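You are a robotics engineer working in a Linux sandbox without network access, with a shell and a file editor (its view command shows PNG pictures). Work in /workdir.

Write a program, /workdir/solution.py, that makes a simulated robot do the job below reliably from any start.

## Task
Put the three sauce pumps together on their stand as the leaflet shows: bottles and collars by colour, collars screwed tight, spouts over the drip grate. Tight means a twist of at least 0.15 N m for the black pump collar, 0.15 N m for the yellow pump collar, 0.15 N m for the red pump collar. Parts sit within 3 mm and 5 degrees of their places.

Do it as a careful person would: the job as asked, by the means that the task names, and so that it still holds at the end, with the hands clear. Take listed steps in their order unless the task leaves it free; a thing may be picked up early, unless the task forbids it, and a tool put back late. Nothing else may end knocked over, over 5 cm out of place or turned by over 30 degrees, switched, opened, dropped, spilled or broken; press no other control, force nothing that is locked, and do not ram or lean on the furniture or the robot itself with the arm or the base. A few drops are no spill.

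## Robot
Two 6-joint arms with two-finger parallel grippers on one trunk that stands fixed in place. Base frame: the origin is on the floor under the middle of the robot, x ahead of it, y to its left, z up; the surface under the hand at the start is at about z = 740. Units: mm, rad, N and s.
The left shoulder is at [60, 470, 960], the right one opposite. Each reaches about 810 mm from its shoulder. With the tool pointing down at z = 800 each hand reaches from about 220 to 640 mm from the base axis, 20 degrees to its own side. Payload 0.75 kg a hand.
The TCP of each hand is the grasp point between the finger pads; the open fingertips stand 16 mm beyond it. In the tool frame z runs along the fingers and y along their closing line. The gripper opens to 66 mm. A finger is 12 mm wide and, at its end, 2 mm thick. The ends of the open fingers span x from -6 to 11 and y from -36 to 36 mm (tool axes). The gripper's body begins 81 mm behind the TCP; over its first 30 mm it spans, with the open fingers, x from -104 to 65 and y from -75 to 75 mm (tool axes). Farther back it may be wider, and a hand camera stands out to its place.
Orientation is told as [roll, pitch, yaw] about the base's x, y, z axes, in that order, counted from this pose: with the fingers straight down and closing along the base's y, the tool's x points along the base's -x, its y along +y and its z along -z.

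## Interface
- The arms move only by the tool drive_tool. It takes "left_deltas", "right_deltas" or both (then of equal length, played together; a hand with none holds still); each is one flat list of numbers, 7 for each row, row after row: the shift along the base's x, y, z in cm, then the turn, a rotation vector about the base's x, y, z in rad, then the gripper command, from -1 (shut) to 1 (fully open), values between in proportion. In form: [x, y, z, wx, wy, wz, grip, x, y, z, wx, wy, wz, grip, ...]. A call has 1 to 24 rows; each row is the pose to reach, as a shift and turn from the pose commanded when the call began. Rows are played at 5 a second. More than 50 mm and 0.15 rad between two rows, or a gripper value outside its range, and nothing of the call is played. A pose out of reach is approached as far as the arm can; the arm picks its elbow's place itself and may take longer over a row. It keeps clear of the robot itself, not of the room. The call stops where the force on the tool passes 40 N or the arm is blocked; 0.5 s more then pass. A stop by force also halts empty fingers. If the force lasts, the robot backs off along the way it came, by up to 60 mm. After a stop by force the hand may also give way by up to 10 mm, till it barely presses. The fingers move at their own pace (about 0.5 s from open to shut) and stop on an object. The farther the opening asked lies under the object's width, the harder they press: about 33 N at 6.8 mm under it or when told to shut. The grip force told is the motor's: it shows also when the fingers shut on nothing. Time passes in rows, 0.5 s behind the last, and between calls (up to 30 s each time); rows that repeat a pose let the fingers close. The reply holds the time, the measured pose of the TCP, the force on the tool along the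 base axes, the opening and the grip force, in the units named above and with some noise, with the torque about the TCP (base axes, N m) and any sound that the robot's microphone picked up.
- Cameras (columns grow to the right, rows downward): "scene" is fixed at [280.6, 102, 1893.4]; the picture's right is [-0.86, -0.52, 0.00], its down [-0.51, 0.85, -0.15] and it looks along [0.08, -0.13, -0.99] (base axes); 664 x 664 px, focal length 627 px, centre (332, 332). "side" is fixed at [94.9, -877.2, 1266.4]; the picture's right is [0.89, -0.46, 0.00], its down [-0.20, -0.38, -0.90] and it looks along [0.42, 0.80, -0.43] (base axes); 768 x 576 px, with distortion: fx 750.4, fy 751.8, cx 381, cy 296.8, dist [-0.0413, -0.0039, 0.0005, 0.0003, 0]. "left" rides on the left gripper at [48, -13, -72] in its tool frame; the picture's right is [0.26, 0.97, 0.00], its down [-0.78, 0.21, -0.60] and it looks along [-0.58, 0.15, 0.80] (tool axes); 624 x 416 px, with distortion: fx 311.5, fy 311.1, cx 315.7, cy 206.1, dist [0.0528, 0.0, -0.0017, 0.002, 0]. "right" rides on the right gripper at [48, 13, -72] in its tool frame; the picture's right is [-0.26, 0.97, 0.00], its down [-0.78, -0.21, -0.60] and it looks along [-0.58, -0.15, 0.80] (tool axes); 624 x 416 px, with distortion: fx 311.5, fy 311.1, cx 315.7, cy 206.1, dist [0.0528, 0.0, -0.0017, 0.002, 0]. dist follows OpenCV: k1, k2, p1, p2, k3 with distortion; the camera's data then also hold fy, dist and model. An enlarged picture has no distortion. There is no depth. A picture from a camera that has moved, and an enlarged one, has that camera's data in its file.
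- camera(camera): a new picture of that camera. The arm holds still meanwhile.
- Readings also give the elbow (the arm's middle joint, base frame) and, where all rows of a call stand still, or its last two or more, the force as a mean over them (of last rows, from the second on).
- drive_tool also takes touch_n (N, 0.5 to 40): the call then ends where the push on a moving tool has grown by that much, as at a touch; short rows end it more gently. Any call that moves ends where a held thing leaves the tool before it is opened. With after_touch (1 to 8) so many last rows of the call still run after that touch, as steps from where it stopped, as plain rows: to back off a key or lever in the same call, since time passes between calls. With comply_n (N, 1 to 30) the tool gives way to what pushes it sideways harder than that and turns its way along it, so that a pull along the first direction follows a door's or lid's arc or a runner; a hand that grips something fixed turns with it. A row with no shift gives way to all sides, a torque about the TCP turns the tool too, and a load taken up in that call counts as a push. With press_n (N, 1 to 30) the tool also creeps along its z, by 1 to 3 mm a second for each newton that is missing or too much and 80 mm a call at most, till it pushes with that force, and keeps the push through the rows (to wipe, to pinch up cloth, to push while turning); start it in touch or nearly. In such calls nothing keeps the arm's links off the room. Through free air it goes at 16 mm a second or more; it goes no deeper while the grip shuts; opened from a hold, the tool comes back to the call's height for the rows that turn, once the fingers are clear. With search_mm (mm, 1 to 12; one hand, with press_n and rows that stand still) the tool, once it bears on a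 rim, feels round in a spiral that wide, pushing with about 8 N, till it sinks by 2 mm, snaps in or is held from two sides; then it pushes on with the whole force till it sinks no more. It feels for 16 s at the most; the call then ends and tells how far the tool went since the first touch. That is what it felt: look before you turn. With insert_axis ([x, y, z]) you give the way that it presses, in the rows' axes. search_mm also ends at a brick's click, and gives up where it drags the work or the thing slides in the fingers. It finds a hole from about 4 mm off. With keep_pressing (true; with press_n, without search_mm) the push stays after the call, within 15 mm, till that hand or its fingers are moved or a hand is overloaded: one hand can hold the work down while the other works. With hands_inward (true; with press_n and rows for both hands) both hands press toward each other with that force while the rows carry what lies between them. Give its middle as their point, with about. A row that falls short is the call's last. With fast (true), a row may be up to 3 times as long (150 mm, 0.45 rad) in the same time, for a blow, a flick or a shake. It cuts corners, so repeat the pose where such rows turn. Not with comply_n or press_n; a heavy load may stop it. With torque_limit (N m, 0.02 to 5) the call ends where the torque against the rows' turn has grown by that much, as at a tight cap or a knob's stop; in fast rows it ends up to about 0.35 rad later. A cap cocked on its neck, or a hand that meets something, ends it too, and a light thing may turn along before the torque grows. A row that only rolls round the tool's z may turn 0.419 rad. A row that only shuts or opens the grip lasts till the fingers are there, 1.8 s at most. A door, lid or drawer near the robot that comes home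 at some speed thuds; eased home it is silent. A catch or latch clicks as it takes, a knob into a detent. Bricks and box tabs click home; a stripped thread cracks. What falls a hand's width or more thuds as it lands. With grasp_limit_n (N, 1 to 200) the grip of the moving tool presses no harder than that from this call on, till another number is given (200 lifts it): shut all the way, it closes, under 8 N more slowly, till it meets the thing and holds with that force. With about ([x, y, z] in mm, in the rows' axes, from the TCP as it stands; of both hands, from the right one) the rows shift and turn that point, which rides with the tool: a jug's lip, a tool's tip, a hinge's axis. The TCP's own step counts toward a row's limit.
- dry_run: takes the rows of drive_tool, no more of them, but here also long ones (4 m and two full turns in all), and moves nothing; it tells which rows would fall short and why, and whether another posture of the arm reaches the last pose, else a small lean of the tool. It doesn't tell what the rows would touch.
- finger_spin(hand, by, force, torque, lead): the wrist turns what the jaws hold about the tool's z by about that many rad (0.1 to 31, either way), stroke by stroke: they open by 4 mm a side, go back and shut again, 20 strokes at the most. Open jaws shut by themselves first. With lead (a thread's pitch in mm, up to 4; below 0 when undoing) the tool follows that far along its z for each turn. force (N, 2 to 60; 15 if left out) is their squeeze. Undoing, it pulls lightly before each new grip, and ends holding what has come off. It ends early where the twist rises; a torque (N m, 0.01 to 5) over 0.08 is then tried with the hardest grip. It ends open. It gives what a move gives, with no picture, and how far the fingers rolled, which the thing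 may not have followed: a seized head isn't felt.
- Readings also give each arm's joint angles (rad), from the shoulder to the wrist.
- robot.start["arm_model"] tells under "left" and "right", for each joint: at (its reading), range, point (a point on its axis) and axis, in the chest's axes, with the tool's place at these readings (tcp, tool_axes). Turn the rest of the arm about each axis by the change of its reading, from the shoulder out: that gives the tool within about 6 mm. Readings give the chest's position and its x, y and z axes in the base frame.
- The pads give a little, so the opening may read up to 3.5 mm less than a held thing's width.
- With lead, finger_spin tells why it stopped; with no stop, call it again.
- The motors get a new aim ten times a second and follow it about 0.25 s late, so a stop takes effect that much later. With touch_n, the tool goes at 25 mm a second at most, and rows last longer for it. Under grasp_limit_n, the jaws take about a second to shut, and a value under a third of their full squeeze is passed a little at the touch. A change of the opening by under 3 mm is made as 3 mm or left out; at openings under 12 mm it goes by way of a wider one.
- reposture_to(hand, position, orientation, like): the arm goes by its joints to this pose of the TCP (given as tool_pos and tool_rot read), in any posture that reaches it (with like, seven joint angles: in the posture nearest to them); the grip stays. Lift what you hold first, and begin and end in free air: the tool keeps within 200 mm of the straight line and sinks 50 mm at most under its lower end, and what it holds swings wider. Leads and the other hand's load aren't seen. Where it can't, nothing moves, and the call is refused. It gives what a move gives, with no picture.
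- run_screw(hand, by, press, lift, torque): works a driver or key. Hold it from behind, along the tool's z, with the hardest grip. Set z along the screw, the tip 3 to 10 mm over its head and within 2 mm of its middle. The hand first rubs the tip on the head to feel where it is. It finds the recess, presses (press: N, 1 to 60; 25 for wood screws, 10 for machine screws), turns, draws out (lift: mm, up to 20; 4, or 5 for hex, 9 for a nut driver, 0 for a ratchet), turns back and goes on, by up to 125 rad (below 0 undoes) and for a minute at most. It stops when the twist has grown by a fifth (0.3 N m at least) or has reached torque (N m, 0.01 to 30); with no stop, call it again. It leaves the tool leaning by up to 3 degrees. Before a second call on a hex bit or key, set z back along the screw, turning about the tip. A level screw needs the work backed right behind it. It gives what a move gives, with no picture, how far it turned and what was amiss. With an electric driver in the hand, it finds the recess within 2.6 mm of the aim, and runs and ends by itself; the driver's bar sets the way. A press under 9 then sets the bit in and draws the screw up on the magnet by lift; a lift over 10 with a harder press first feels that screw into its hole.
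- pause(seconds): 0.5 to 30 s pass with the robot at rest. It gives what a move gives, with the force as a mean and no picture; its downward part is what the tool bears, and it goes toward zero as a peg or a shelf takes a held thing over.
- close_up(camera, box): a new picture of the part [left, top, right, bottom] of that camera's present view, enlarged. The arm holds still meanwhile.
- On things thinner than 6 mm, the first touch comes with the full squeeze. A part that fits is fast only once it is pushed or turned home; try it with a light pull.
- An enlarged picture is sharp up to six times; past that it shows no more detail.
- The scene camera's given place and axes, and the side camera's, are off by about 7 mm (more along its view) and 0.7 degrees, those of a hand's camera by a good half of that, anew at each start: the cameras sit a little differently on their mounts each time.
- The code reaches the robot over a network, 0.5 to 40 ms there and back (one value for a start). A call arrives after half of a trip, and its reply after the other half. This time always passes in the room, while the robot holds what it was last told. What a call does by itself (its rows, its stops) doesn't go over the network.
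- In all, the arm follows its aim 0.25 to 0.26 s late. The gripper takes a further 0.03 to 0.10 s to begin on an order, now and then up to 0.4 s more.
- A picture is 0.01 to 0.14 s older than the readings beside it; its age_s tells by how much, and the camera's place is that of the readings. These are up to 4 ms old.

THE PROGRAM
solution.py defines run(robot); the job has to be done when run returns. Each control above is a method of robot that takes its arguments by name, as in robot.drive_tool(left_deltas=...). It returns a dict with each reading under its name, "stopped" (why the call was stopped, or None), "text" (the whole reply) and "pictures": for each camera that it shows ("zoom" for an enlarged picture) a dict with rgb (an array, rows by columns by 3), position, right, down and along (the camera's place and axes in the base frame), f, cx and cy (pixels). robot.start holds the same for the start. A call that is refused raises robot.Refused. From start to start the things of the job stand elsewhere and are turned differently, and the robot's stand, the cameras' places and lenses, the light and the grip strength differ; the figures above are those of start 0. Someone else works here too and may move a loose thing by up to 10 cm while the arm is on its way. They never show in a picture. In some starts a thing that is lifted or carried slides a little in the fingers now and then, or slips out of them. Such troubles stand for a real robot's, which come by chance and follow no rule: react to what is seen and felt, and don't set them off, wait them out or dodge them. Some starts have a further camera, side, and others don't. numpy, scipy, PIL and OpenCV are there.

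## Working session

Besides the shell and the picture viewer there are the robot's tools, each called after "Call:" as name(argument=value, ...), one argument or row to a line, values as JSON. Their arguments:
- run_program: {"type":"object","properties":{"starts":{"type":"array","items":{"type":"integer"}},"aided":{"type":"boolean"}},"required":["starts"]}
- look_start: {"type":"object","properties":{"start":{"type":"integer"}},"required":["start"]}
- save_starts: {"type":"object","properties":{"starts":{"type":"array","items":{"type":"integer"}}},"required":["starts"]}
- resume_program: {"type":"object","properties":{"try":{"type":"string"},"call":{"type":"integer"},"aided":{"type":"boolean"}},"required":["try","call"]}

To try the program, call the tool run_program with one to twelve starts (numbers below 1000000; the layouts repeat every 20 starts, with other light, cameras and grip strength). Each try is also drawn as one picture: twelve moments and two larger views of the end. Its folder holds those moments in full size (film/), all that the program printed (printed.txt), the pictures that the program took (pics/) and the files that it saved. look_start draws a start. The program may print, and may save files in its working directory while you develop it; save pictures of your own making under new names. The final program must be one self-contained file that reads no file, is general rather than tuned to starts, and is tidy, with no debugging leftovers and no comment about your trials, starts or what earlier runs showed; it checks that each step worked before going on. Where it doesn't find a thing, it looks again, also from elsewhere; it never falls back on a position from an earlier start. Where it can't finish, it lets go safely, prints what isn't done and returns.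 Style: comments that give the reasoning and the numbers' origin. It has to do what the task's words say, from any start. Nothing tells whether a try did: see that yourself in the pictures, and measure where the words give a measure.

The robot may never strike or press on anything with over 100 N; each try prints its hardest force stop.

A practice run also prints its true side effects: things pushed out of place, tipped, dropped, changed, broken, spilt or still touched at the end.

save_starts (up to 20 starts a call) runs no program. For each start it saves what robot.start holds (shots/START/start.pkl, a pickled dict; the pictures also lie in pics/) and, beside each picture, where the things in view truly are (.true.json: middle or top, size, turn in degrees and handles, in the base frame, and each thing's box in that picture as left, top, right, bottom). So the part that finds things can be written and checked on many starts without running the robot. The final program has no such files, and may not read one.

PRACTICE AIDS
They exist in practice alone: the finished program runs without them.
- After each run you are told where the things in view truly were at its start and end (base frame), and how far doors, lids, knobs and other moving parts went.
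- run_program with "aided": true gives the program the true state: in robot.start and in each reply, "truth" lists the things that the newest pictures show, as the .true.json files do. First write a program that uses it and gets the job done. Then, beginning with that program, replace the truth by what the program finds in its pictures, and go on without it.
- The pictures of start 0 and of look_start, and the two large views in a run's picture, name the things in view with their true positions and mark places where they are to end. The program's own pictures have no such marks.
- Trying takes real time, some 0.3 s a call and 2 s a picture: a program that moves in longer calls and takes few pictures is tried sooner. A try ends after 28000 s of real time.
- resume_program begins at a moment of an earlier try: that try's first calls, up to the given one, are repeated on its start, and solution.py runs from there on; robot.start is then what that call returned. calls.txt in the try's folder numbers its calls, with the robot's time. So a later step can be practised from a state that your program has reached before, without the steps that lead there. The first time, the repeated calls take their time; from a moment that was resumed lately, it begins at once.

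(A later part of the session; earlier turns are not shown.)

```bash
cd /workdir && cat src/d_arm.py src/f_world.py
```

```text
# ---------------------------------------------------------------------------
# Moving an arm
# ---------------------------------------------------------------------------

OPEN = 66.0
TRACE = []


class Arm:
    """One arm. Poses given to it and told by it are true ones: the calibration supplies the
    offsets between the motors' readings and the links, and the place of the hand's camera.
    What error is left is put down to the shoulder's place, and corrected at each close look."""

    def __init__(self, robot, hand):
        self.robot, self.hand = robot, hand
        self.base = self.base_at_stand = SHOULDER[hand]
        self.offsets = np.zeros(6)
        self.read(robot.start)
        self.lag = np.zeros(6)  # command minus reading, joint by joint,
        self.sure = False       # and whether that is known rather than taken to be nothing
        self.way = np.zeros(6)  # the side to which each joint's play is taken up
        self.opening = OPEN     # the opening asked for
        self.load = None        # the thing in the fingers,
        self.grasp = None       # and the tool's pose in its frame
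        self.lens = Picture.of(robot.start["pictures"][hand], told_pose(robot.start["pictures"][hand]))
        self.told_mount = inverse(forward(self.base, self.motors)) @ self.lens.T
        self.mount = self.told_mount
        self.aim = np.zeros(6), np.eye(3)  # a posture, and the turn that its last picture needed

    def read(self, reply):
        """The tool's place is told more finely than the joints, so the two are merged."""
        hand = self.hand
        q = np.array(reply[hand + "_joint angles"], float)[[0, 1, 3, 4, 5, 6]] * MIRROR[hand]
        told = pose(reply[hand + "_tool_pos"], Rotation.from_euler("xyz", reply[hand + "_tool_rot"]).as_matrix() @ DOWN)
        self.motors = self.motors_for(told, q)
        self.width = reply[hand + "_width"]
        self.reply = reply

    def motors_for(self, told, q):
        weight = np.r_[[10.0] * 3, [1000.0] * 3]  # one over the steps of 0.1 mm and 1 mrad
        A = np.vstack([jacobian(q) * weight[:, None], 300 * np.eye(6)])
        b = np.r_[gap(forward(SHOULDER[self.hand], q), told) * weight, np.zeros(6)]
        return q + np.linalg.lstsq(A, b, rcond=None)[0]

    @property
    def q(self):
        return self.motors + self.offsets

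    @property
    def tool(self):
        return forward(self.base, self.q)

    @property
    def carried(self):
        return self.tool @ inverse(self.grasp)

    def body(self, q=None, opening=None):
        """The shapes and poses of the forearm, the gripper and its load."""
        forearm, tool = links(self.base, self.q if q is None else q)
        load = [(self.load.shape, tool @ inverse(self.grasp))] if self.load else []
        return [(ARM_TUBE, forearm), *gripper(tool, self.width if opening is None else opening), *load]

    def play(self, q):
        """By how much the command leads a joint that has moved backward and forward, as measured
        with small steps in many postures. The shoulder's share grows with the reach that it bears."""
        reach = norm(apply(forward(0, q), Z * -100)[:2])
        return np.array([[-3, -5 - 0.081 * reach, -12.5, -2, -4, -2.5], [3, 5.5 - 0.0195 * reach, 0, 2.5, 1, 3]]) / 1000

    def commands(self, path):
        """The motor commands that take the links through these joint vectors. A row that taking
        up the play would make too long (50 mm, 0.15 rad) is split."""
        lag, before, out = self.lag, self.q, [self.motors + self.lag]
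        for q in path:
            back, ahead = self.play(q)
            # A step of under 1.5 mrad does not call for all of the play to be taken up.
            share = np.clip(np.abs(q - before) / 0.0015, 0, 1) ** 2
            lag = lag + share * (np.where(q > before, ahead, back) - lag)
            command, before = q - self.offsets + lag, q
            step = gap(forward(0, out[-1]), forward(0, command))
            out += list(np.linspace(out[-1], command, 2 + int(max(norm(step[:3]) / 47, norm(step[3:]) / 0.14)))[1:])
        return out[1:]

    def rows(self, commands):
        start = forward(0, self.motors + self.lag)
        steps = [gap(start, forward(0, q)) for q in commands]
        return [float(v) for step in steps for v in (*step[:3] / 10, *step[3:], np.clip(2 * self.opening / OPEN - 1, -1, 1))]

    def played(self, reply, last_command=None):
        """Book a call. Where it ended early or led the arm itself, the command rests about where the arm does."""
        self.read(reply)
        if last_command is None or reply["stopped"] or "out of reach" in reply["text"] or np.abs(last_command - self.motors).max() > 0.15:
            self.lag, self.sure = np.zeros(6), False
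        else:
            self.lag = last_command - self.motors

    def make_sure(self):
        """Rows count from the command, which no reading tells; a move to a given pose fixes it. In free air only."""
        if not self.sure:
            command = self.motors + self.lag
            told = forward(SHOULDER[self.hand], command)
            with contextlib.suppress(self.robot.Refused):
                reply = self.robot.reposture_to(hand=self.hand, position=told[:3, 3].tolist(),
                                                orientation=Rotation.from_matrix(told[:3, :3] @ DOWN).as_euler("xyz").tolist(),
                                                like=np.insert(self.motors * MIRROR[self.hand], 2, 0).tolist())
                self.sure = True
                self.played(reply, command)

    def drive(self, commands, opening=None, **options):
        """Play motor commands in calls of up to 24 rows."""
        self.opening = self.opening if opening is None else opening
        for first in range(0, len(commands), 24):
            part = commands[first:first + 24]
            reply = self.robot.drive_tool(**{self.hand + "_deltas": self.rows(part)}, **options)
            self.played(reply, None if "press_n" in options else part[-1])
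            if reply["stopped"]:
                raise Trouble(reply["stopped"])

    def spaced(self, corners, pace=1.0):
        """Joint vectors along these corners, spaced for rows: at most 38 mm and 0.11 rad, which
        leaves room under the limits for the play to be taken up, and with shorter steps at both
        ends so that the soft arm does not swing."""
        dense = [self.q]
        for q in corners:
            dense += list(np.linspace(dense[-1], q, 2 + int(np.abs(q - dense[-1]).max() / 0.1))[1:])
        tools = [forward(0, q) for q in dense]
        length = [0.0]
        for i in range(1, len(dense)):
            step = gap(tools[i - 1], tools[i])
            length.append(length[-1] + 1e-9 + max(norm(step[:3]) / 38, norm(step[3:]) / 0.11,
                                                  np.abs(dense[i] - dense[i - 1]).max() / 0.22) / pace)
        total = length[-1]
        if total < 0.4:
            return [dense[-1]]
        middle = np.linspace(0, total, 1 + int(np.ceil(total)))
        at = np.r_[middle[1] * 0.35, middle[1:-1], total - middle[1] * 0.35, total]
        return list(np.column_stack([np.interp(at, length, column) for column in np.transpose(dense)]))

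    def follow(self, corners, pace=1.0, opening=None, **options):
        path = [self.q, *self.spaced(corners, pace)]
        self.way = np.sign(path[-1] - path[-2]) * (np.abs(path[-1] - path[-2]) > 0.001)
        self.drive(self.commands(path[1:]), opening, **options)

    def line(self, T, start=None):
        """Joint vectors along the straight way to T; None where the arm cannot follow it."""
        q = self.q if start is None else start
        origin = forward(self.base, q)
        step = gap(origin, T)
        count = 1 + int(max(norm(step[:3]) / 15, norm(step[3:]) / 0.1))
        path = []
        for i in range(1, count + 1):
            before, q = q, posture_near(self.base, nudged(origin, step * i / count), q)
            if not workable(q, -0.03) or np.abs(q - before).max() > 0.6:
                return None
            path.append(q)
        return path

    def straight(self, T, pace=1.0, opening=None, **options):
        path = self.line(T)
        if path is None:
            raise Trouble(f"the {self.hand} arm cannot go straight to {np.round(T[:3, 3])}")
        self.follow(path, pace, opening, **options)

    def nudge(self, step, rows=1, then=(), opening=None, **options):
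        """Move the command by a small step, and then to these shifts from there, leaving the play
        as it is taken up."""
        command = self.motors + self.lag
        steps = [np.multiply(step, k / rows) for k in range(1, rows + 1)] + [step + np.r_[shift, 0, 0, 0] for shift in then]
        path = [posture_near(0, nudged(forward(0, command), step), command) for step in steps]
        if np.isnan(path).any():
            raise Trouble(f"the {self.hand} arm is at the end of its reach")
        self.drive(path, opening, **options)

    def roll(self, to):
        """Turn the last joint alone, for which a row may be 0.419 rad long."""
        command, by = self.motors + self.lag, to - self.q[5]
        self.drive([command + np.eye(6)[5] * a for a in np.linspace(0, by, 2 + int(abs(by) / 0.4))[1:]])

    @property
    def lead(self):
        """The step from the reading to the command; against something, it is what presses."""
        return gap(forward(0, self.motors), forward(0, self.motors + self.lag))

    @property
    def pressing(self):
        """How far (mm) the command leads the tool beyond the joints' play; each mm presses with about 2 N."""
        return jacobian(self.q)[:3] @ (self.lag - np.clip(self.lag, *self.play(self.q)))

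    def inch(self, shift, point, way, stride):
        """A small step of a point of the tool: this shift, and a stride along the way. Turning
        the shoulder or the elbow back jolts the tool, so the stride is varied to avoid that.
        A joint that must turn back has most of its play taken up first."""
        weight = np.r_[1, 1, 1, 100, 100, 100]
        J = jacobian(self.q, point) * weight[:, None]
        strides = stride * np.array([1, 1.3, 0.7, 1.6, 2])
        steps = (shift + np.outer(strides, np.r_[way, 0, 0, 0])) * weight @ np.linalg.solve(J.T @ J + 10 * np.eye(6), J.T).T
        turnings = (np.sign(steps) != self.way) & (np.abs(steps) * norm(J, axis=0) > 0.2)
        best = (turnings @ [0, 3, 1, 0, 0, 0]).argmin()
        step, turning, (back, ahead) = steps[best], turnings[best], self.play(self.q)
        change = step + turning * 0.85 * (np.where(step > 0, ahead, back) - self.lag)
        self.way = np.where(turning, np.sign(step), self.way)
        rows = 1 + int(norm(J @ change) / 12)
        self.drive(list(self.motors + self.lag + np.linspace(0, 1, rows + 1)[1:, None] * change))

    def close_in(self, T, point=(0, 0, 0), way=-Z, stride=2.5, touch=0.0):
        """Inch along a way till the tool is at T, steering a point of it onto the line that leads there.
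        Each call is carried out to about 0.4 mm, anew every time, so only part of a miss is corrected.
        It ends early where something holds the tool back, and tells how far was left to go. The play
        is uncertain by 4 mm, so that is heeded sooner in the last stretch (touch), where it is expected."""
        for _ in range(60):
            miss = gap(self.tool @ pose(point), T @ pose(point))
            left = miss[:3] @ way
            TRACE.append(np.r_[-miss, self.q, self.lag, self.way, self.pressing @ way])
            if left < 0.7 or self.pressing @ way > (3 if left < touch else 7):
                break
            aside, turn = miss[:3] - left * way, miss[3:] * np.clip(norm(miss[3:]) / 0.015, 0, 0.7)
            self.inch(np.r_[aside * np.clip(norm(aside) / 1.5, 0.5, 0.85), turn], point, way, min(left, stride))
        return left

    def grip(self, opening, **options):
        self.drive([self.motors + self.lag], opening, **options)

    def picture(self, centre=None, half=None):
        """The hand camera's whole view, or an enlargement that shows half (mm) about a point."""
        self.lens.T = self.tool @ self.mount
        shot = self.robot.close_up(camera=self.hand, box=self.lens.box(centre, half))["pictures"]["zoom"]
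        # The arm creeps a little between calls; the picture's own pose tells where it was.
        motors = self.motors_for(told_pose(shot) @ inverse(self.told_mount), self.motors)
        self.lag, self.motors = self.lag + self.motors - motors, motors
        picture = Picture.of(shot, self.tool @ self.mount, fingers(self.tool, self.width))
        picture.motors, picture.hand = motors, self.hand
        return picture


def follow_together(moves):
    """Both arms go through their joint vectors at once; moves maps each arm to its corners."""
    plans = {arm: arm.commands(arm.spaced(corners)) for arm, corners in moves.items()}
    count = max(map(len, plans.values())) + 1
    plans = {arm: plan + plan[-1:] * (count - len(plan)) for arm, plan in plans.items()}
    for first in range(0, count, 24):
        parts = {arm: plan[first:first + 24] for arm, plan in plans.items()}
        reply = next(iter(moves)).robot.drive_tool(**{arm.hand + "_deltas": arm.rows(part) for arm, part in parts.items()})
        for arm, part in parts.items():
            arm.played(reply, part[-1])
        if reply["stopped"]:
            raise Trouble(reply["stopped"])


def parked(hand):
    """Folded and turned outward, where the arm hides nothing on the table from the scene camera."""
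    return np.array([1.3 * SIDE[hand], -0.4, 1.95, 0.0, 1.59, 0.0])


# ---------------------------------------------------------------------------
# What lies where, as the scene camera shows it
# ---------------------------------------------------------------------------

# Rectangles of the table (lowest and highest x, y). A thing is first sought on the side on which
# it is laid out, or near where it was last seen, and then everywhere.
EVERYWHERE = np.array([[220.0, -600.0], [860.0, 640.0]])
MIDDLE, LEFT, RIGHT = np.array([[[340, -140], [640, 200]], [[270, 60], [830, 580]], [[240, -520], [800, 40]]], float)
FLOOR = Shape([block((-200, 1), (-900, 900), (-1, 0))])  # what shows beyond the table's front edge


class Thing:
    def __init__(self, kind, tint, zone):
        self.kind, self.shape, self.tint, self.zone = kind, kind.shape, tint, zone
        self.name = f"{tint} {kind.name}" if kind in (BOTTLE, COLLAR) else kind.name
        self.T = None       # its pose; None while it is not found
        self.guesses = []   # other poses that the picture would allow
        self.view = None    # that picture
        self.pump = None    # the colour of the pump that it is part of
        self.fitted = False

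    @property
    def middle(self):
        return apply(self.T, self.shape.middle)


def levelled(kind, T):
    """A lying round thing's turn about its own axis is chosen so that its x is level."""
    level = np.cross(Z, T[:3, 2])
    return T if kind.symmetry or norm(level) < 0.3 else pose(T[:3, 3], frame(T[:3, 2], level))


def upright(shape, T):
    """A pose that is nearly upright, made so; None for any other."""
    return stepped(shape, T, np.r_[0, 0, 0, np.cross(T[:3, 2], Z)]) if T[2, 2] > 0.97 else None


class World:
    def __init__(self, scene, leaflet):
        self.scene = scene
        self.leaflet, self.stand = Thing(LEAFLET, "any", None), Thing(STAND, "any", MIDDLE)
        self.rack, self.board = Thing(RACK, "wood", RIGHT), Thing(BOARD, "wood", LEFT)
        self.leaflet.T = leaflet
        self.parts = [Thing(GUTTER, "black", LEFT), Thing(GRATE, "grey", LEFT),
                      *[Thing(kind, colour, LEFT) for kind in (BOTTLE, COLLAR) for colour in POCKETS],
                      *[Thing(kind, tint, RIGHT) for kind, tint in ((BARREL, "grey"), (HEAD, "any"), (SPRING, "any")) for _ in POCKETS]]
        self.things = [self.leaflet, self.stand, self.rack, self.board, *self.parts]
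        self.front = None  # a pose on the table's front edge, with x onto the table
        self.mirages = []  # kinds and places that a close look has shown to be something else

    def shapes(self, *but):
        return [(thing.shape, thing.T) for thing in self.things if thing.T is not None and thing not in but]

    def fitted(self, kind, pump=None):
        return next((part for part in self.parts if part.fitted and part.kind is kind and part.pump == pump), None)

    def seat(self, kind, pump):
        return self.stand.T @ pose([*POCKETS.get(pump, (0, GUTTER_Y)), kind.seat])

    def move_stand(self, T):
        for part in self.parts:
            if part.fitted:
                part.T = T @ inverse(self.stand.T) @ part.T
        self.stand.T = T

    def in_sight(self, point):
        return self.scene.whole.inside(self.scene.whole.pixels(point), 45)

    def in_rack(self, T):
        """Whether a thing stands in one of the rack's holes, which go down to its board."""
        if self.rack.T is None or abs(T[2, 2]) < 0.98:
            return False
        holes = apply(self.rack.T, [(x, y, 0) for x, *_ in _rails for y in (-85, 0, 85)])
        return norm((holes - T[:3, 3])[:, :2], axis=1).min() < 9

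    def rested(self, thing, T, eye):
        """One picture does not tell the height: T slid along the line of sight to the lowest
        place where the thing is clear of the table and of what is fixed on it."""
        ray = apply(T, thing.shape.middle) - eye
        ray = ray / ray[2]
        T = shifted(T, ray * (TABLE - apply(T, thing.shape.corners)[:, 2].min()))
        if thing not in self.parts:
            return T
        if thing.kind in (BARREL, HEAD, SPRING) and self.in_rack(T):
            return shifted(T, ray * 8)
        fixed = self.shapes(self.leaflet, *[part for part in self.parts if not part.fitted])
        for lift in range(0, 170, 2):
            if clearance([(thing.shape, shifted(T, ray * lift))], fixed, 0) > -1.2:
                return shifted(T, ray * lift)
        return T

    def judged(self, view, thing, T):
        """How well a pose explains the picture's edges and colours; 0.35 and more is good."""
        part = view.around(apply(T, thing.shape.middle), thing.shape.radius + 8)
        off_colour = 1 - part.tinted(thing.tint, part.pixels(apply(T, thing.shape.core))).mean()
        return part.evidence(thing.shape, T, self.shapes(thing)) - 0.4 * off_colour

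    def refined(self, view, thing, T):
        tilt = 0.001 if thing not in self.parts else 0.02 if thing.shape.radius > 100 else 0.18
        spread = freedom([2.5, 2.5, 0.01], [tilt, tilt, min(4 / thing.shape.radius, 0.6)])
        return self.rested(thing, fit(thing.shape, self.rested(thing, T, view.eye), [view], spread, self.shapes(thing)), view.eye)

    def find_front(self, view):
        """The table's front edge: the straight line before the boards with the clearest step in colour."""
        boards = np.array([thing.T[:3, 3] for thing in (self.board, self.rack)])
        turn = heading(boards[0] - boards[1]) - np.pi / 2
        lines = [pose(boards.mean(0) - rz(turn + a) @ X * out, rz(turn + a)) for a in np.arange(-0.15, 0.15, 0.005) for out in range(170, 260, 2)]
        sides = block((-2.5, 2.5), np.arange(-440, 440, 20), [0]).reshape(2, -1, 3)
        u, v = np.clip(view.pixels([apply(T, sides) for T in lines]), 0, view.size - 1).astype(int).T
        colours = np.log(view.rgb[v, u] + 25.0)
        self.front = lines[norm(colours[:, 0] - colours[:, 1], axis=-1).mean(0).argmax()]

    def account(self, views):
        """Tell the views which edges belong to what has been found, or to the floor."""
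        for view in views:
            view.known = self.shapes(self.leaflet, *self.parts)
            view.covered = self.shapes(self.stand, self.rack, self.board) + [(FLOOR, self.front)] * (self.front is not None)

    def spots(self, view, thing, zone, rests):
        """The likeliest places in a rectangle, best first."""
        counts = np.ceil((zone[1] - zone[0]) / (300 if thing.shape.radius > 60 else 200)).astype(int)
        cell, found = (zone[1] - zone[0]) / counts, []
        for index in np.ndindex(*counts):
            found += spot(view, thing.kind, thing.tint, rests, zone[0] + cell * np.add(index, 0.5), cell.max() / 2, 6)
        return [T for _, T in sorted(found, key=lambda f: -f[0])]

    def fresh(self, view, thing, poses):
        """Those of the poses that are not on a thing found, a mirage, or a place just given."""
        places = [middle for kind, middle in self.mirages if kind is thing.kind]
        for T in poses:
            middle, core = apply(T, thing.shape.middle), apply(T, thing.shape.core)
            if all(norm((middle - place)[:2]) > 12 for place in places):
                beneath = view.on_plane(view.pixels(core), Z * (TABLE - 20))
                if hidden(beneath, view.eye, view.covered).mean() < 0.3:
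                    places.append(middle)
                    yield T

    def find(self, views, things, zone, rests, enough):
        """Give these like things the best places in the zone, one after the other."""
        fine, rough = views[0], views[int(things[0].shape.radius > 60)]
        self.account(views)
        spots = self.spots(rough, things[0], zone, rests)
        for thing in things:
            kind = thing.kind
            guesses = [self.refined(fine, thing, T) for T in itertools.islice(self.fresh(fine, thing, spots), 3)]
            scores = [self.judged(fine, thing, T) for T in guesses]
            if max(scores, default=0) < 0.6 * enough:
                return
            guesses, scores = [guesses[np.argmax(scores)]], [max(scores)]
            if thing in self.parts:
                # The place is sure sooner than the way it lies, so the other ways are tried there.
                ways = spot(rough, kind, thing.tint, [*kind.rests, *kind.odd_rests * int(scores[0] < 0.55)],
                            apply(guesses[0], kind.shape.middle)[:2], min(0.6 * kind.shape.radius + 4, 36), 1)
                guesses += [self.refined(fine, thing, T) for _, T in sorted(ways, key=lambda f: -f[0])[:5]]
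                scores += [self.judged(fine, thing, T) for T in guesses[1:]]
            if max(scores) < enough:
                return
            thing.score, thing.guesses = max(scores), [guesses[k] for k in np.argsort(scores)[::-1] if scores[k] > 0.6 * max(scores)]
            thing.T = levelled(kind, thing.guesses[0])
            part = fine.around(thing.middle, kind.shape.radius + 35)
            thing.view = Picture(part.rgb.copy(), part.focal, part.centre, part.T)
            if self.front is None and self.board.T is not None and self.rack.T is not None:
                self.find_front(views[1])
            self.account(views)

    def survey(self, pictures, but=()):
        """Check that each loose thing is where it was, and seek those that are not."""
        views = [from_above(pictures, EVERYWHERE[0] - 30, EVERYWHERE[1] + 30, scale) for scale in (2.0, 1.0)]
        loose = [thing for thing in self.things[1:] if not thing.fitted and thing not in but]
        for thing in loose:
            if thing.T is not None and self.judged(views[0], thing, thing.guesses[0]) < 0.7 * thing.score:
                thing.zone = np.clip(thing.middle[:2] + [[-130], [130]], *EVERYWHERE)
                thing.T = None
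        for everywhere, odd, enough in ((False, False, 0.3), (False, True, 0.25), (True, False, 0.3), (True, True, 0.2)):
            for _, group in itertools.groupby(loose, lambda thing: (thing.kind, thing.tint)):
                lost = [thing for thing in group if thing.T is None]
                if lost:
                    zones, kind = np.vstack([thing.zone for thing in lost]), lost[0].kind
                    self.find(views, lost, EVERYWHERE if everywhere else np.array([zones.min(0), zones.max(0)]),
                              [*kind.rests, *kind.odd_rests * odd], enough if kind.odd_rests else 0.2)
```

```bash
cd /workdir && cat src/g_planning.py src/h_handling.py
```

```text
# ---------------------------------------------------------------------------
# Choosing grasps, viewpoints and ways that keep clear of everything
# ---------------------------------------------------------------------------

APPROACH = 45.0  # the straight way in to a grasp and out of it


@dataclasses.dataclass
class Plan:
    arm: Arm
    thing: Thing
    grasp: np.ndarray   # the tool's pose in the thing's frame
    width: float
    opening: float      # on the way in
    target: np.ndarray  # the thing's pose at the end
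    cost: float


def lowest(shape, T):
    return (T[..., 2, None, :3] * shape.corners).sum(-1).min(-1) + T[..., 2, 3]


def effort(arm, tools, *nearby):
    """What tool poses cost: strain, tilt, and a closing line that is not level. It is infinite
    where the hand would be on the table, or the arm could not go on to the nearby poses."""
    q = posture(arm.base, tools)
    cost = strain(q) + 0.5 * np.arccos(np.clip(-tools[..., 2, 2], -1, 1)) ** 2 + 3 * np.abs(tools[..., 2, 1])
    good = lowest(PALM, tools) > TABLE + 10
    for others in nearby:
        p = posture(arm.base, others)
        good &= workable(p) & (np.abs(p - q).max(-1) < 0.9)
    return np.where(good, cost, np.inf)


class Planner:
    def __init__(self, world, arms):
        self.world, self.arms = world, arms

    def other(self, arm):
        return next(a for a in self.arms.values() if a is not arm)

    def hand_fits(self, arm, tool, opening, obstacles, margin=1.0):
        """The fingers may come as near as margin; the rest of the arm, which nothing watches, 8 mm."""
        forearm = links(arm.base, posture(arm.base, tool))[0]
        return (clearance(fingers(tool, opening), obstacles, margin) >= margin
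                and clearance([(PALM, tool), (ARM_TUBE, forearm)], obstacles, 8) >= 8)

    def opening_for(self, arm, thing, T, tool, width):
        """The widest opening at which the hand gets in to this grasp; None if there is none, or
        if the closing fingers would meet something else first."""
        around, own = self.world.shapes(thing), [(thing.shape, T)]
        if thing.kind is STAND:  # its pockets are no part of its shape
            own = []
        if not self.hand_fits(arm, tool, width, around):
            return None
        for spare in (10, 7, 4.5):
            opening = min(width + 2 * spare, OPEN)
            if all(self.hand_fits(arm, backed(tool, back), opening, around + own) for back in (0, 12, 28, APPROACH)):
                return opening
        return None

    def room_at(self, arm, thing, target, grasp, width):
        """Whether the hand can set the thing down there, open and draw back."""
        around, tool = self.world.shapes(thing), target @ grasp
        return (self.hand_fits(arm, tool, min(width + 8, OPEN), around)
                and all(self.hand_fits(arm, T, min(width + 8, OPEN), around)
                        for T in (backed(tool, 20), backed(tool, APPROACH), shifted(tool, Z * APPROACH))))

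    def pick_costs(self, arm, kind, T):
        tools = T @ kind.grasps[0]
        return effort(arm, tools, backed(tools, APPROACH), shifted(tools, Z * APPROACH)) + kind.grasps[2]

    def place_costs(self, arm, grasps, targets, lift):
        tools = targets @ grasps[:, None]
        return effort(arm, tools, backed(tools, APPROACH), shifted(tools, Z * lift))

    def plan(self, thing, targets, lift=APPROACH, extra=0.0, start=None, arms=None):
        """The cheapest way to take a thing and bring it to one of these poses from lift above;
        extra is a cost for each of them. None if there is no way."""
        kind, start = thing.kind, thing.T if start is None else start
        grasps, widths, _ = kind.grasps
        options = []
        for arm in arms or self.arms.values():
            picks = self.pick_costs(arm, kind, start)
            chosen = np.argsort(picks)[:min(np.isfinite(picks).sum(), 500)]
            costs = picks[chosen, None] + self.place_costs(arm, grasps[chosen], targets, lift) + extra
            options += [(costs[i, k], arm, chosen[i], k) for i in range(len(chosen))
                        for k in np.argsort(costs[i])[:8] if costs[i, k] < np.inf]
        openings, best, checks = {}, None, 0
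        for cost, arm, g, k in sorted(options, key=lambda option: option[0]):
            if (best and cost > best.cost) or checks > 700:
                break
            if (arm, g) not in openings:
                openings[arm, g] = self.opening_for(arm, thing, start, start @ grasps[g], widths[g])
                checks += 1
            if (opening := openings[arm, g]) is None:
                continue
            cost += 0.12 * (min(widths[g] + 20, OPEN) - opening)
            if not best or cost < best.cost:
                checks += 1
                if self.room_at(arm, thing, targets[k], grasps[g], widths[g]):
                    best = Plan(arm, thing, grasps[g], widths[g], opening, targets[k], cost)
        return best

    def free_places(self, thing, keep_out=()):
        """Places on the bare table with room to set a thing down and take it up again, nearest first."""
        room = Shape([lathe((0, thing.shape.radius + 25), (30, thing.shape.radius + 25))])
        obstacles = [*self.world.shapes(thing), *keep_out]
        places = [self.world.front @ pose([x + thing.shape.radius, y, 0]) for x in range(45, 420, 35) for y in range(-665, 700, 35)]
        places.sort(key=lambda T: norm(T[:3, 3] - thing.middle))
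        return (T[:2, 3] for T in places if np.all((T[:2, 3] > EVERYWHERE[0] + 50) & (T[:2, 3] < EVERYWHERE[1] - 50))
                and self.world.in_sight(T[:3, 3]) and clearance([(room, T)], obstacles, 0, 0) >= 0)

    def plan_by_table(self, thing, targets, lift, keep_out=()):
        """A way to set a thing down on the table so that it can then be brought to one of the
        targets. Where there is none, or there are no targets, it is set down to be easy to take."""
        kind = thing.kind
        places = []
        for place in self.free_places(thing, keep_out):
            if all(norm(place - taken) > 100 for taken in places):
                places.append(place)
        stops = np.array([shifted(levelled(kind, T), Z * 2) for place in places[:10] for up in kind.rests[:kind.flat]
                          for T in resting(kind, up, place, rad(30), True)])
        if not len(stops):
            return None
        picks = {arm: np.array([self.pick_costs(arm, kind, T) for T in stops]) for arm in self.arms.values()}
        farness = norm(stops[:, :3, 3] - thing.middle, axis=1) / 1000
        if targets is not None:
            extra = farness + np.min([(costs + self.place_costs(arm, kind.grasps[0], targets, lift).min(1)).min(1)
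                                      for arm, costs in picks.items()], 0)
            for _ in range(6):
                plan = self.plan(thing, stops, extra=extra)
                if plan is None:
                    break
                if self.plan(thing, targets, lift, start=shifted(plan.target, Z * -2)):
                    return plan
                extra[np.abs(stops - plan.target).sum((1, 2)).argmin()] = np.inf
        # A thing that is upside down is best laid on its side, from where it can be stood up.
        return self.plan(thing, stops, extra=farness + np.min([costs.min(1) for costs in picks.values()], 0) - stops[:, 2, 2])

    def viewpoint(self, arm, marks, distance, slant, across=None, but=None):
        """A posture from which the hand's camera sees most of these points, from about this distance
        and angle from the vertical, and if it can, at right angles to the direction across."""
        point, beside = marks.mean(0), self.other(arm).body() * (across is not None)
        loads = [a.load for a in self.arms.values()]
        obstacles, screens = self.world.shapes(*loads), self.world.shapes(*loads, but) + beside[:4]
        options = list(itertools.product((1, 1.25, 1.6, 2.1), np.arange(0.1, 1.4, 0.16), np.arange(0, 6.2, 0.26), (-0.7, 0, 0.7)))
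        sights = np.array([rz(bearing) @ ry(-lean) @ -Z for _, lean, bearing, _ in options])
        # The point is put 0.3 rad above the picture's middle, clear of the fingers.
        tools = np.array([pose(point - sight * distance * far, frame(sight, np.cross(sight, Z)) @ rz(roll) @ rx(-0.3))
                          for sight, (far, _, _, roll) in zip(sights, options)]) @ inverse(arm.mount)
        q = posture(arm.base, tools)
        far, lean = np.transpose(options)[:2]
        costs = strain(q) + 1.5 * far + 1.5 * np.abs(lean - slant) + 0.25 * np.abs(q - arm.q).max(1)
        if across is not None:
            costs += 2.5 * (sights @ across) ** 2
        best = None, np.inf
        for k in np.argsort(np.nan_to_num(costs, nan=np.inf))[:700]:
            if not costs[k] < best[1]:
                break
            cost = costs[k] + 5 * hidden(marks, (tools[k] @ arm.mount)[:3, 3], screens).mean()
            if cost < best[1] and clearance(arm.body(q[k]), obstacles, 25) >= 25 and clearance(arm.body(q[k]), beside, 60) >= 60:
                best = q[k], cost
        return best

    def route(self, arm, q, obstacles):
        """Corners of a clear way to a posture: straight if it can be, else lifted by the shoulder,
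        else folded in between. It keeps 20 mm from everything, or failing that, as much as it can."""
        ends, tight = [arm.q, q], []
        margins = [clearance(arm.body(end), obstacles, 20) for end in ends]
        for rank, (level, fold) in enumerate([*itertools.product((0, 800, 860, 920, 980), [0]), *itertools.product((0, 860, 980), (0.5, 1))]):
            lows = [min(lowest(shape, T) for shape, T in arm.body(end)[1:]) for end in ends]
            first, last = (end - np.eye(6)[1] * min(max(level - low, 0) / norm(forward(0, end)[:2, 3]), 0.8) for end, low in zip(ends, lows))
            corners = [first, *[end + fold * (parked(arm.hand) - end) * [0, 1, 1, 0, 0, 0] for end in (first, last) if fold], last, q]
            path = along([arm.q, *corners])
            way = np.cumsum(norm(np.diff([forward(0, p)[:3, 3] for p in path], axis=0, prepend=[forward(0, arm.q)[:3, 3]]), axis=1))
            # Near its ends the way cannot be wider than they are.
            needed = np.minimum(20, np.minimum(margins[0] + 0.2 * way, margins[1] + 0.2 * (way[-1] - way)) - 2)
            gaps = np.array([clearance(arm.body(p), obstacles, least) for p, least in zip(path, needed)])
            if np.all(gaps >= needed):
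                return corners
            if gaps.min() > min(*margins, 8) - 4:
                tight.append(((needed - gaps).sum() + rank, corners))
        return min(tight, key=lambda option: option[0])[1] if tight else None

    def travel(self, arm, q):
        """Go to a posture, after parking the other arm if it is in the way."""
        other = self.other(arm)
        corners = self.route(arm, q, self.world.shapes(arm.load))
        if corners is None:
            raise Trouble(f"no clear way for the {arm.hand} arm")
        if any(clearance(arm.body(p), other.body(), 35, 0) < 35 for p in along([arm.q, *corners])):
            if other.load:
                corners = self.route(arm, q, self.world.shapes(arm.load, other.load) + other.body())
            else:
                self.park(other)
        if corners is None:
            raise Trouble(f"no way for the {arm.hand} arm past the other")
        arm.follow(corners)
        arm.make_sure()

    def park(self, *arms):
        """Where no way is clear by the model, the arm is lifted first."""
        moves = {}
        for arm in arms:
            if np.abs(arm.q - parked(arm.hand)).max() > 0.1:
                corners = self.route(arm, parked(arm.hand), self.world.shapes(arm.load) + self.other(arm).body())
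                moves[arm] = corners or [arm.q - np.eye(6)[1] * 0.4, parked(arm.hand)]
        if moves:
            follow_together(moves)


def along(corners):
    """Joint vectors between these corners, so close that no part of the hand moves more than 25 mm."""
    reach = np.array([650, 650, 500, 220, 220, 120])
    return [q for a, b in zip(corners, corners[1:]) for q in np.linspace(a, b, 2 + int(norm((b - a) * reach) / 25))[1:]]


# ---------------------------------------------------------------------------
# Finding, taking and setting down loose things
# ---------------------------------------------------------------------------

def note(*words):
    pass


def show(name, pictures, shapes):
    pass


def checkpoint(job, name, **extra):
    pass


def looseness(kind, T, shift, tilt):
    """The spread of a pose. A round thing's turn about its axis does not show."""
    spread = freedom(shift, 0)
    spread[3:, 3:] = T[:3, :3] * [tilt, tilt, tilt * bool(kind.symmetry)]
    return spread


def untwisted(kind, T, like):
    """A round thing's pose, with the turn about its axis taken from another."""
    return T if kind.symmetry else pose(T[:3, 3], frame(T[:3, 2], like[:3, 0]))


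class Handler:
    def __init__(self, robot):
        self.robot = robot
        self.arms = {hand: Arm(robot, hand) for hand in SIDE}
        self.scene = SceneCamera(robot)
        self.world = self.planner = None

    def prepare(self):
        follow_together({arm: [parked(hand)] for hand, arm in self.arms.items()})
        calibration = Calibration(self.scene, self.arms)
        calibration.run()
        self.world = World(self.scene, calibration.leaflet())
        self.planner = Planner(self.world, self.arms)
        follow_together({arm: [parked(hand)] for hand, arm in self.arms.items()})
        self.survey()
        # The leaflet leaves the hands' heights open by a few mm; the stand's block settles them.
        for arm in self.arms.values():
            self.look_at(self.world.stand, [arm])
            arm.base_at_stand = arm.base

    def survey(self):
        self.planner.park(*self.arms.values())
        self.world.survey(self.scene.tiles(*EVERYWHERE), [arm.load for arm in self.arms.values()])
        note("survey", " ".join(f"{t.name}:{'-' if t.T is None else round(float(t.score), 2)}" for t in self.world.things[1:] if not t.fitted))

    def examine(self, arm, thing, guesses, earlier=()):
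        """Fit a loose thing to a picture of the hand's camera, together with earlier ones."""
        world, kind, shape = self.world, thing.kind, thing.kind.landmark
        picture = arm.picture(thing.middle, shape.radius + 18)
        others = world.shapes(thing) + self.planner.other(arm).body()
        shift, fits = 2.0 if earlier else 4.0, []
        # One view tells tilt and height poorly, so standing flat on its support is the
        # favoured explanation; a tilted pose must explain a sixth more of the edges.
        flats = [world.rested(thing, T, self.scene.whole.eye) for guess in guesses if (T := upright(shape, guess)) is not None]
        starts = [(T, 1.0, 0.003, 1.0) for T in flats[:1]] + [(T, 2.0, min(5 / shape.radius, 0.16), 0.85) for T in guesses * (kind is not STAND)]
        for guess, height, tilt, favour in starts:
            spread = freedom([shift, shift, height * (3 if kind is STAND else 1)], [tilt, tilt, min(4 / shape.radius, 0.16)])
            T = fit(shape, guess, [picture], spread, others)
            fits.append((favour * picture.evidence(shape, T, others), T, spread))
        score, T, spread = max(fits, key=lambda f: f[0])
        note("examine", thing.name, len(flats[:1]), np.array([f[0] for f in fits]), gap(thing.T, T) * [1, 1, 1, 57, 57, 57])
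        show("examine", [picture], [(shape, T)])
        if score < 0.22:
            raise Trouble(f"the {thing.name} is not where it was seen")
        if earlier:
            T = polish(shape, T, [picture, *earlier], spread, others, doubt=0.8)
            note("  both", gap(thing.T, T) * [1, 1, 1, 57, 57, 57])
        # The hand's frame is tied to the scene camera's here, so that what lies around is
        # where the hand expects it: the thing is put on that camera's line of sight, and at rest.
        there = world.rested(thing, shifted(T, thing.middle - apply(T, thing.shape.middle)), self.scene.whole.eye)
        off = (there - T)[:3, 3] * [1, 1, 1 if kind is STAND else 0.4]
        if thing.view and norm(arm.base + off - SHOULDER[arm.hand]) < 9:
            arm.base, T = arm.base + off, shifted(T, off)
            picture.move(pose(off))
        note("  base", arm.base - SHOULDER[arm.hand])
        thing.T, thing.guesses = levelled(kind, T), [T]
        return picture

    def look_at(self, thing, arms):
        shape = thing.kind.landmark
        marks = apply(thing.T, shape.core[:12])
        views = [(*self.planner.viewpoint(arm, marks, 130 + shape.radius, 0.6, but=thing), arm) for arm in arms]
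        q, _, arm = min(views, key=lambda view: view[1])
        if q is None:
            raise Trouble(f"no hand can get a close look at the {thing.name}")
        self.planner.travel(arm, q)
        return self.examine(arm, thing, thing.guesses)

    def take(self, plan, picture):
        arm, thing, planner = plan.arm, plan.thing, self.planner
        tool = thing.T @ plan.grasp
        note("take", thing.name, arm.hand, "cost", round(plan.cost, 2), "tool", tool[:3, 3], tool[:3, 2], "grasp", plan.grasp[:3, 3], plan.opening)
        arm.opening = plan.opening
        planner.travel(arm, posture(arm.base, backed(tool, APPROACH)))
        before = thing.T
        self.examine(arm, thing, [before], [picture] * (picture.hand == arm.hand))
        if angle(before[:3, 2], thing.T[:3, 2]) > 0.2:
            raise Trouble(f"the {thing.name} lies otherwise than it seemed")
        thing.T = untwisted(thing.kind, thing.T, before)
        tool = thing.T @ plan.grasp
        arm.straight(backed(tool, 14), pace=0.4)
        arm.close_in(tool, TIP, tool[:3, 2], stride=3)
        note("  miss", gap(arm.tool, tool))
        arm.grip(0)
        note("  width", arm.width, "of", plan.width)
        thing.view = None
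        if not plan.width - 4.5 < arm.width < plan.width + 2.5:
            raise Trouble(f"the fingers shut to {arm.width} mm on the {thing.name}, not to {plan.width}")
        # Closing has drawn the thing into the middle between the fingers.
        aside = (inverse(arm.tool) @ tool)[1, 3]
        arm.load, arm.grasp = thing, inverse(thing.T) @ arm.tool @ pose(Y * aside)

    def lift(self, arm, height=APPROACH):
        arm.straight(shifted(arm.tool, Z * height), pace=0.4)

    def let_go(self, arm, sweep=False):
        """Open where the arm rests, so that it does not spring on, and draw back. In a sweep the
        thing, loose between the fingers, is pushed to both sides, and drops off a rim that it rests on."""
        thing, lead = arm.load, arm.lead
        if norm(lead[:2]) > 5 or lead[2] < -5:
            arm.nudge(np.r_[-lead[:2], max(-lead[2] - 2, 0), 0, 0, 0], rows=2)
        thing.T, arm.load = arm.carried, None
        thing.guesses = [thing.T]
        arm.grip(min(arm.width + (6 if sweep else 10), OPEN), grasp_limit_n=200)
        if sweep:
            across = unit(arm.tool[:3, 1] * [1, 1, 0])
            arm.nudge(np.zeros(6), then=[across * s for s in (3, 6, 6, 3, 0, -3, -6, -6, -3, 0, 1)])
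        arm.straight(backed(arm.tool, APPROACH), pace=0.4)

    def set_down(self, arm, target):
        self.planner.travel(arm, posture(arm.base, shifted(target, Z * APPROACH) @ arm.grasp))
        arm.straight(shifted(target, Z * 10) @ arm.grasp, pace=0.4)
        arm.close_in(shifted(target, Z * -4) @ arm.grasp, stride=3, touch=6)
        self.let_go(arm)

    def regrasp(self, part, targets, lift, keep_out=()):
        picture = self.look_at(part, self.arms.values())
        plan = self.planner.plan_by_table(part, targets, lift, keep_out)
        if plan is None:
            raise Trouble(f"no hand can take the {part.name} as it lies")
        self.take(plan, picture)
        self.lift(plan.arm)
        self.set_down(plan.arm, plan.target)

    # -- the stand -----------------------------------------------------------

    def reach_to_necks(self, T):
        necks = apply(T, [(*at, 0) for at in POCKETS.values()])
        return np.min([norm((necks - arm.base)[:, :2], axis=1) for arm in self.arms.values()], 0).max()

    def corridor(self, T):
        start = self.world.stand.T
        return [(STAND.shape, nudged(start, gap(start, T) * share)) for share in np.linspace(0.2, 1, 5)]

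    def stand_place(self):
        """Where to draw the stand, and the parts that lie in its way. Each neck must come under a
        hand that points straight down, for only so can a collar be spun. The nearer, the less
        turned and the easier to reach, the better."""
        world, places, options = self.world, [], []
        for dx, dy, turn in itertools.product(np.arange(0, -200, -10), np.arange(-90, 91, 10), (0, -0.1, 0.1, -0.2, 0.2)):
            T = nudged(world.stand.T, [dx, dy, 0, 0, 0, turn])
            reach, overhang = self.reach_to_necks(T), -apply(inverse(world.front) @ T, STAND.shape.corners)[:, 0].min()
            if reach < SPIN_REACH - 8 and overhang < 10:
                places.append((np.hypot(dx, dy) / 100 + 3 * abs(turn) + max(reach - 555, 0) / 25, T))
        for cost, T in sorted(places, key=lambda place: place[0]):
            if len(options) < 60 and clearance([(STAND.shape, shifted(T, Z))], world.shapes(world.stand, *world.parts), 8, 0) >= 8:
                blockers = [part for part in world.parts if part.T is not None and not part.fitted
                            and clearance([(part.shape, part.T)], self.corridor(T), 12, 0) < 12]
                options.append((cost + 1.5 * len(blockers), T, blockers))
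        if not options:
            raise Trouble("there is no room for the stand within the hands' reach")
        return min(options, key=lambda option: option[0])[1:]

    def place_stand(self):
        """The stand is too heavy to lift, but slides when it is drawn by a wall between its pockets."""
        world, stand = self.world, self.world.stand
        if self.reach_to_necks(stand.T) < SPIN_REACH:
            return
        T, blockers = self.stand_place()
        note("stand to", T[:3, 3], gap(stand.T, T), self.reach_to_necks(T), [b.name for b in blockers])
        for part in blockers:
            self.regrasp(part, None, 0, self.corridor(T))
        plan = self.planner.plan(stand, T[None])
        if plan is None:
            raise Trouble("no hand can draw the stand nearer")
        picture = self.look_at(stand, [plan.arm])
        self.take(plan, picture)
        arm = plan.arm
        goal = pose([*T[:2, 3], arm.carried[2, 3]], T[:3, :3]) @ arm.grasp
        arm.straight(goal, pace=0.3)
        for _ in range(3):  # the soft arm stays behind its command by what it takes to draw the stand
            if norm(gap(arm.tool, goal)[:2]) > 4:
                arm.nudge(gap(arm.tool, goal) * [1, 1, 0, 0, 0, 0.5], rows=3)
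        note("  drawn", gap(arm.tool, goal))
        self.let_go(arm)
        stand.score = np.inf
        self.survey()
        note("stand at", stand.T[:3, 3], heading(stand.T[:3, 0]), self.reach_to_necks(stand.T))
        if self.reach_to_necks(stand.T) > SPIN_REACH:
            raise Trouble("the stand has not come near enough")


SPIN_REACH = 585.0  # from the shoulder's axis; the kinematics give 595 mm for a hand straight over a neck
```

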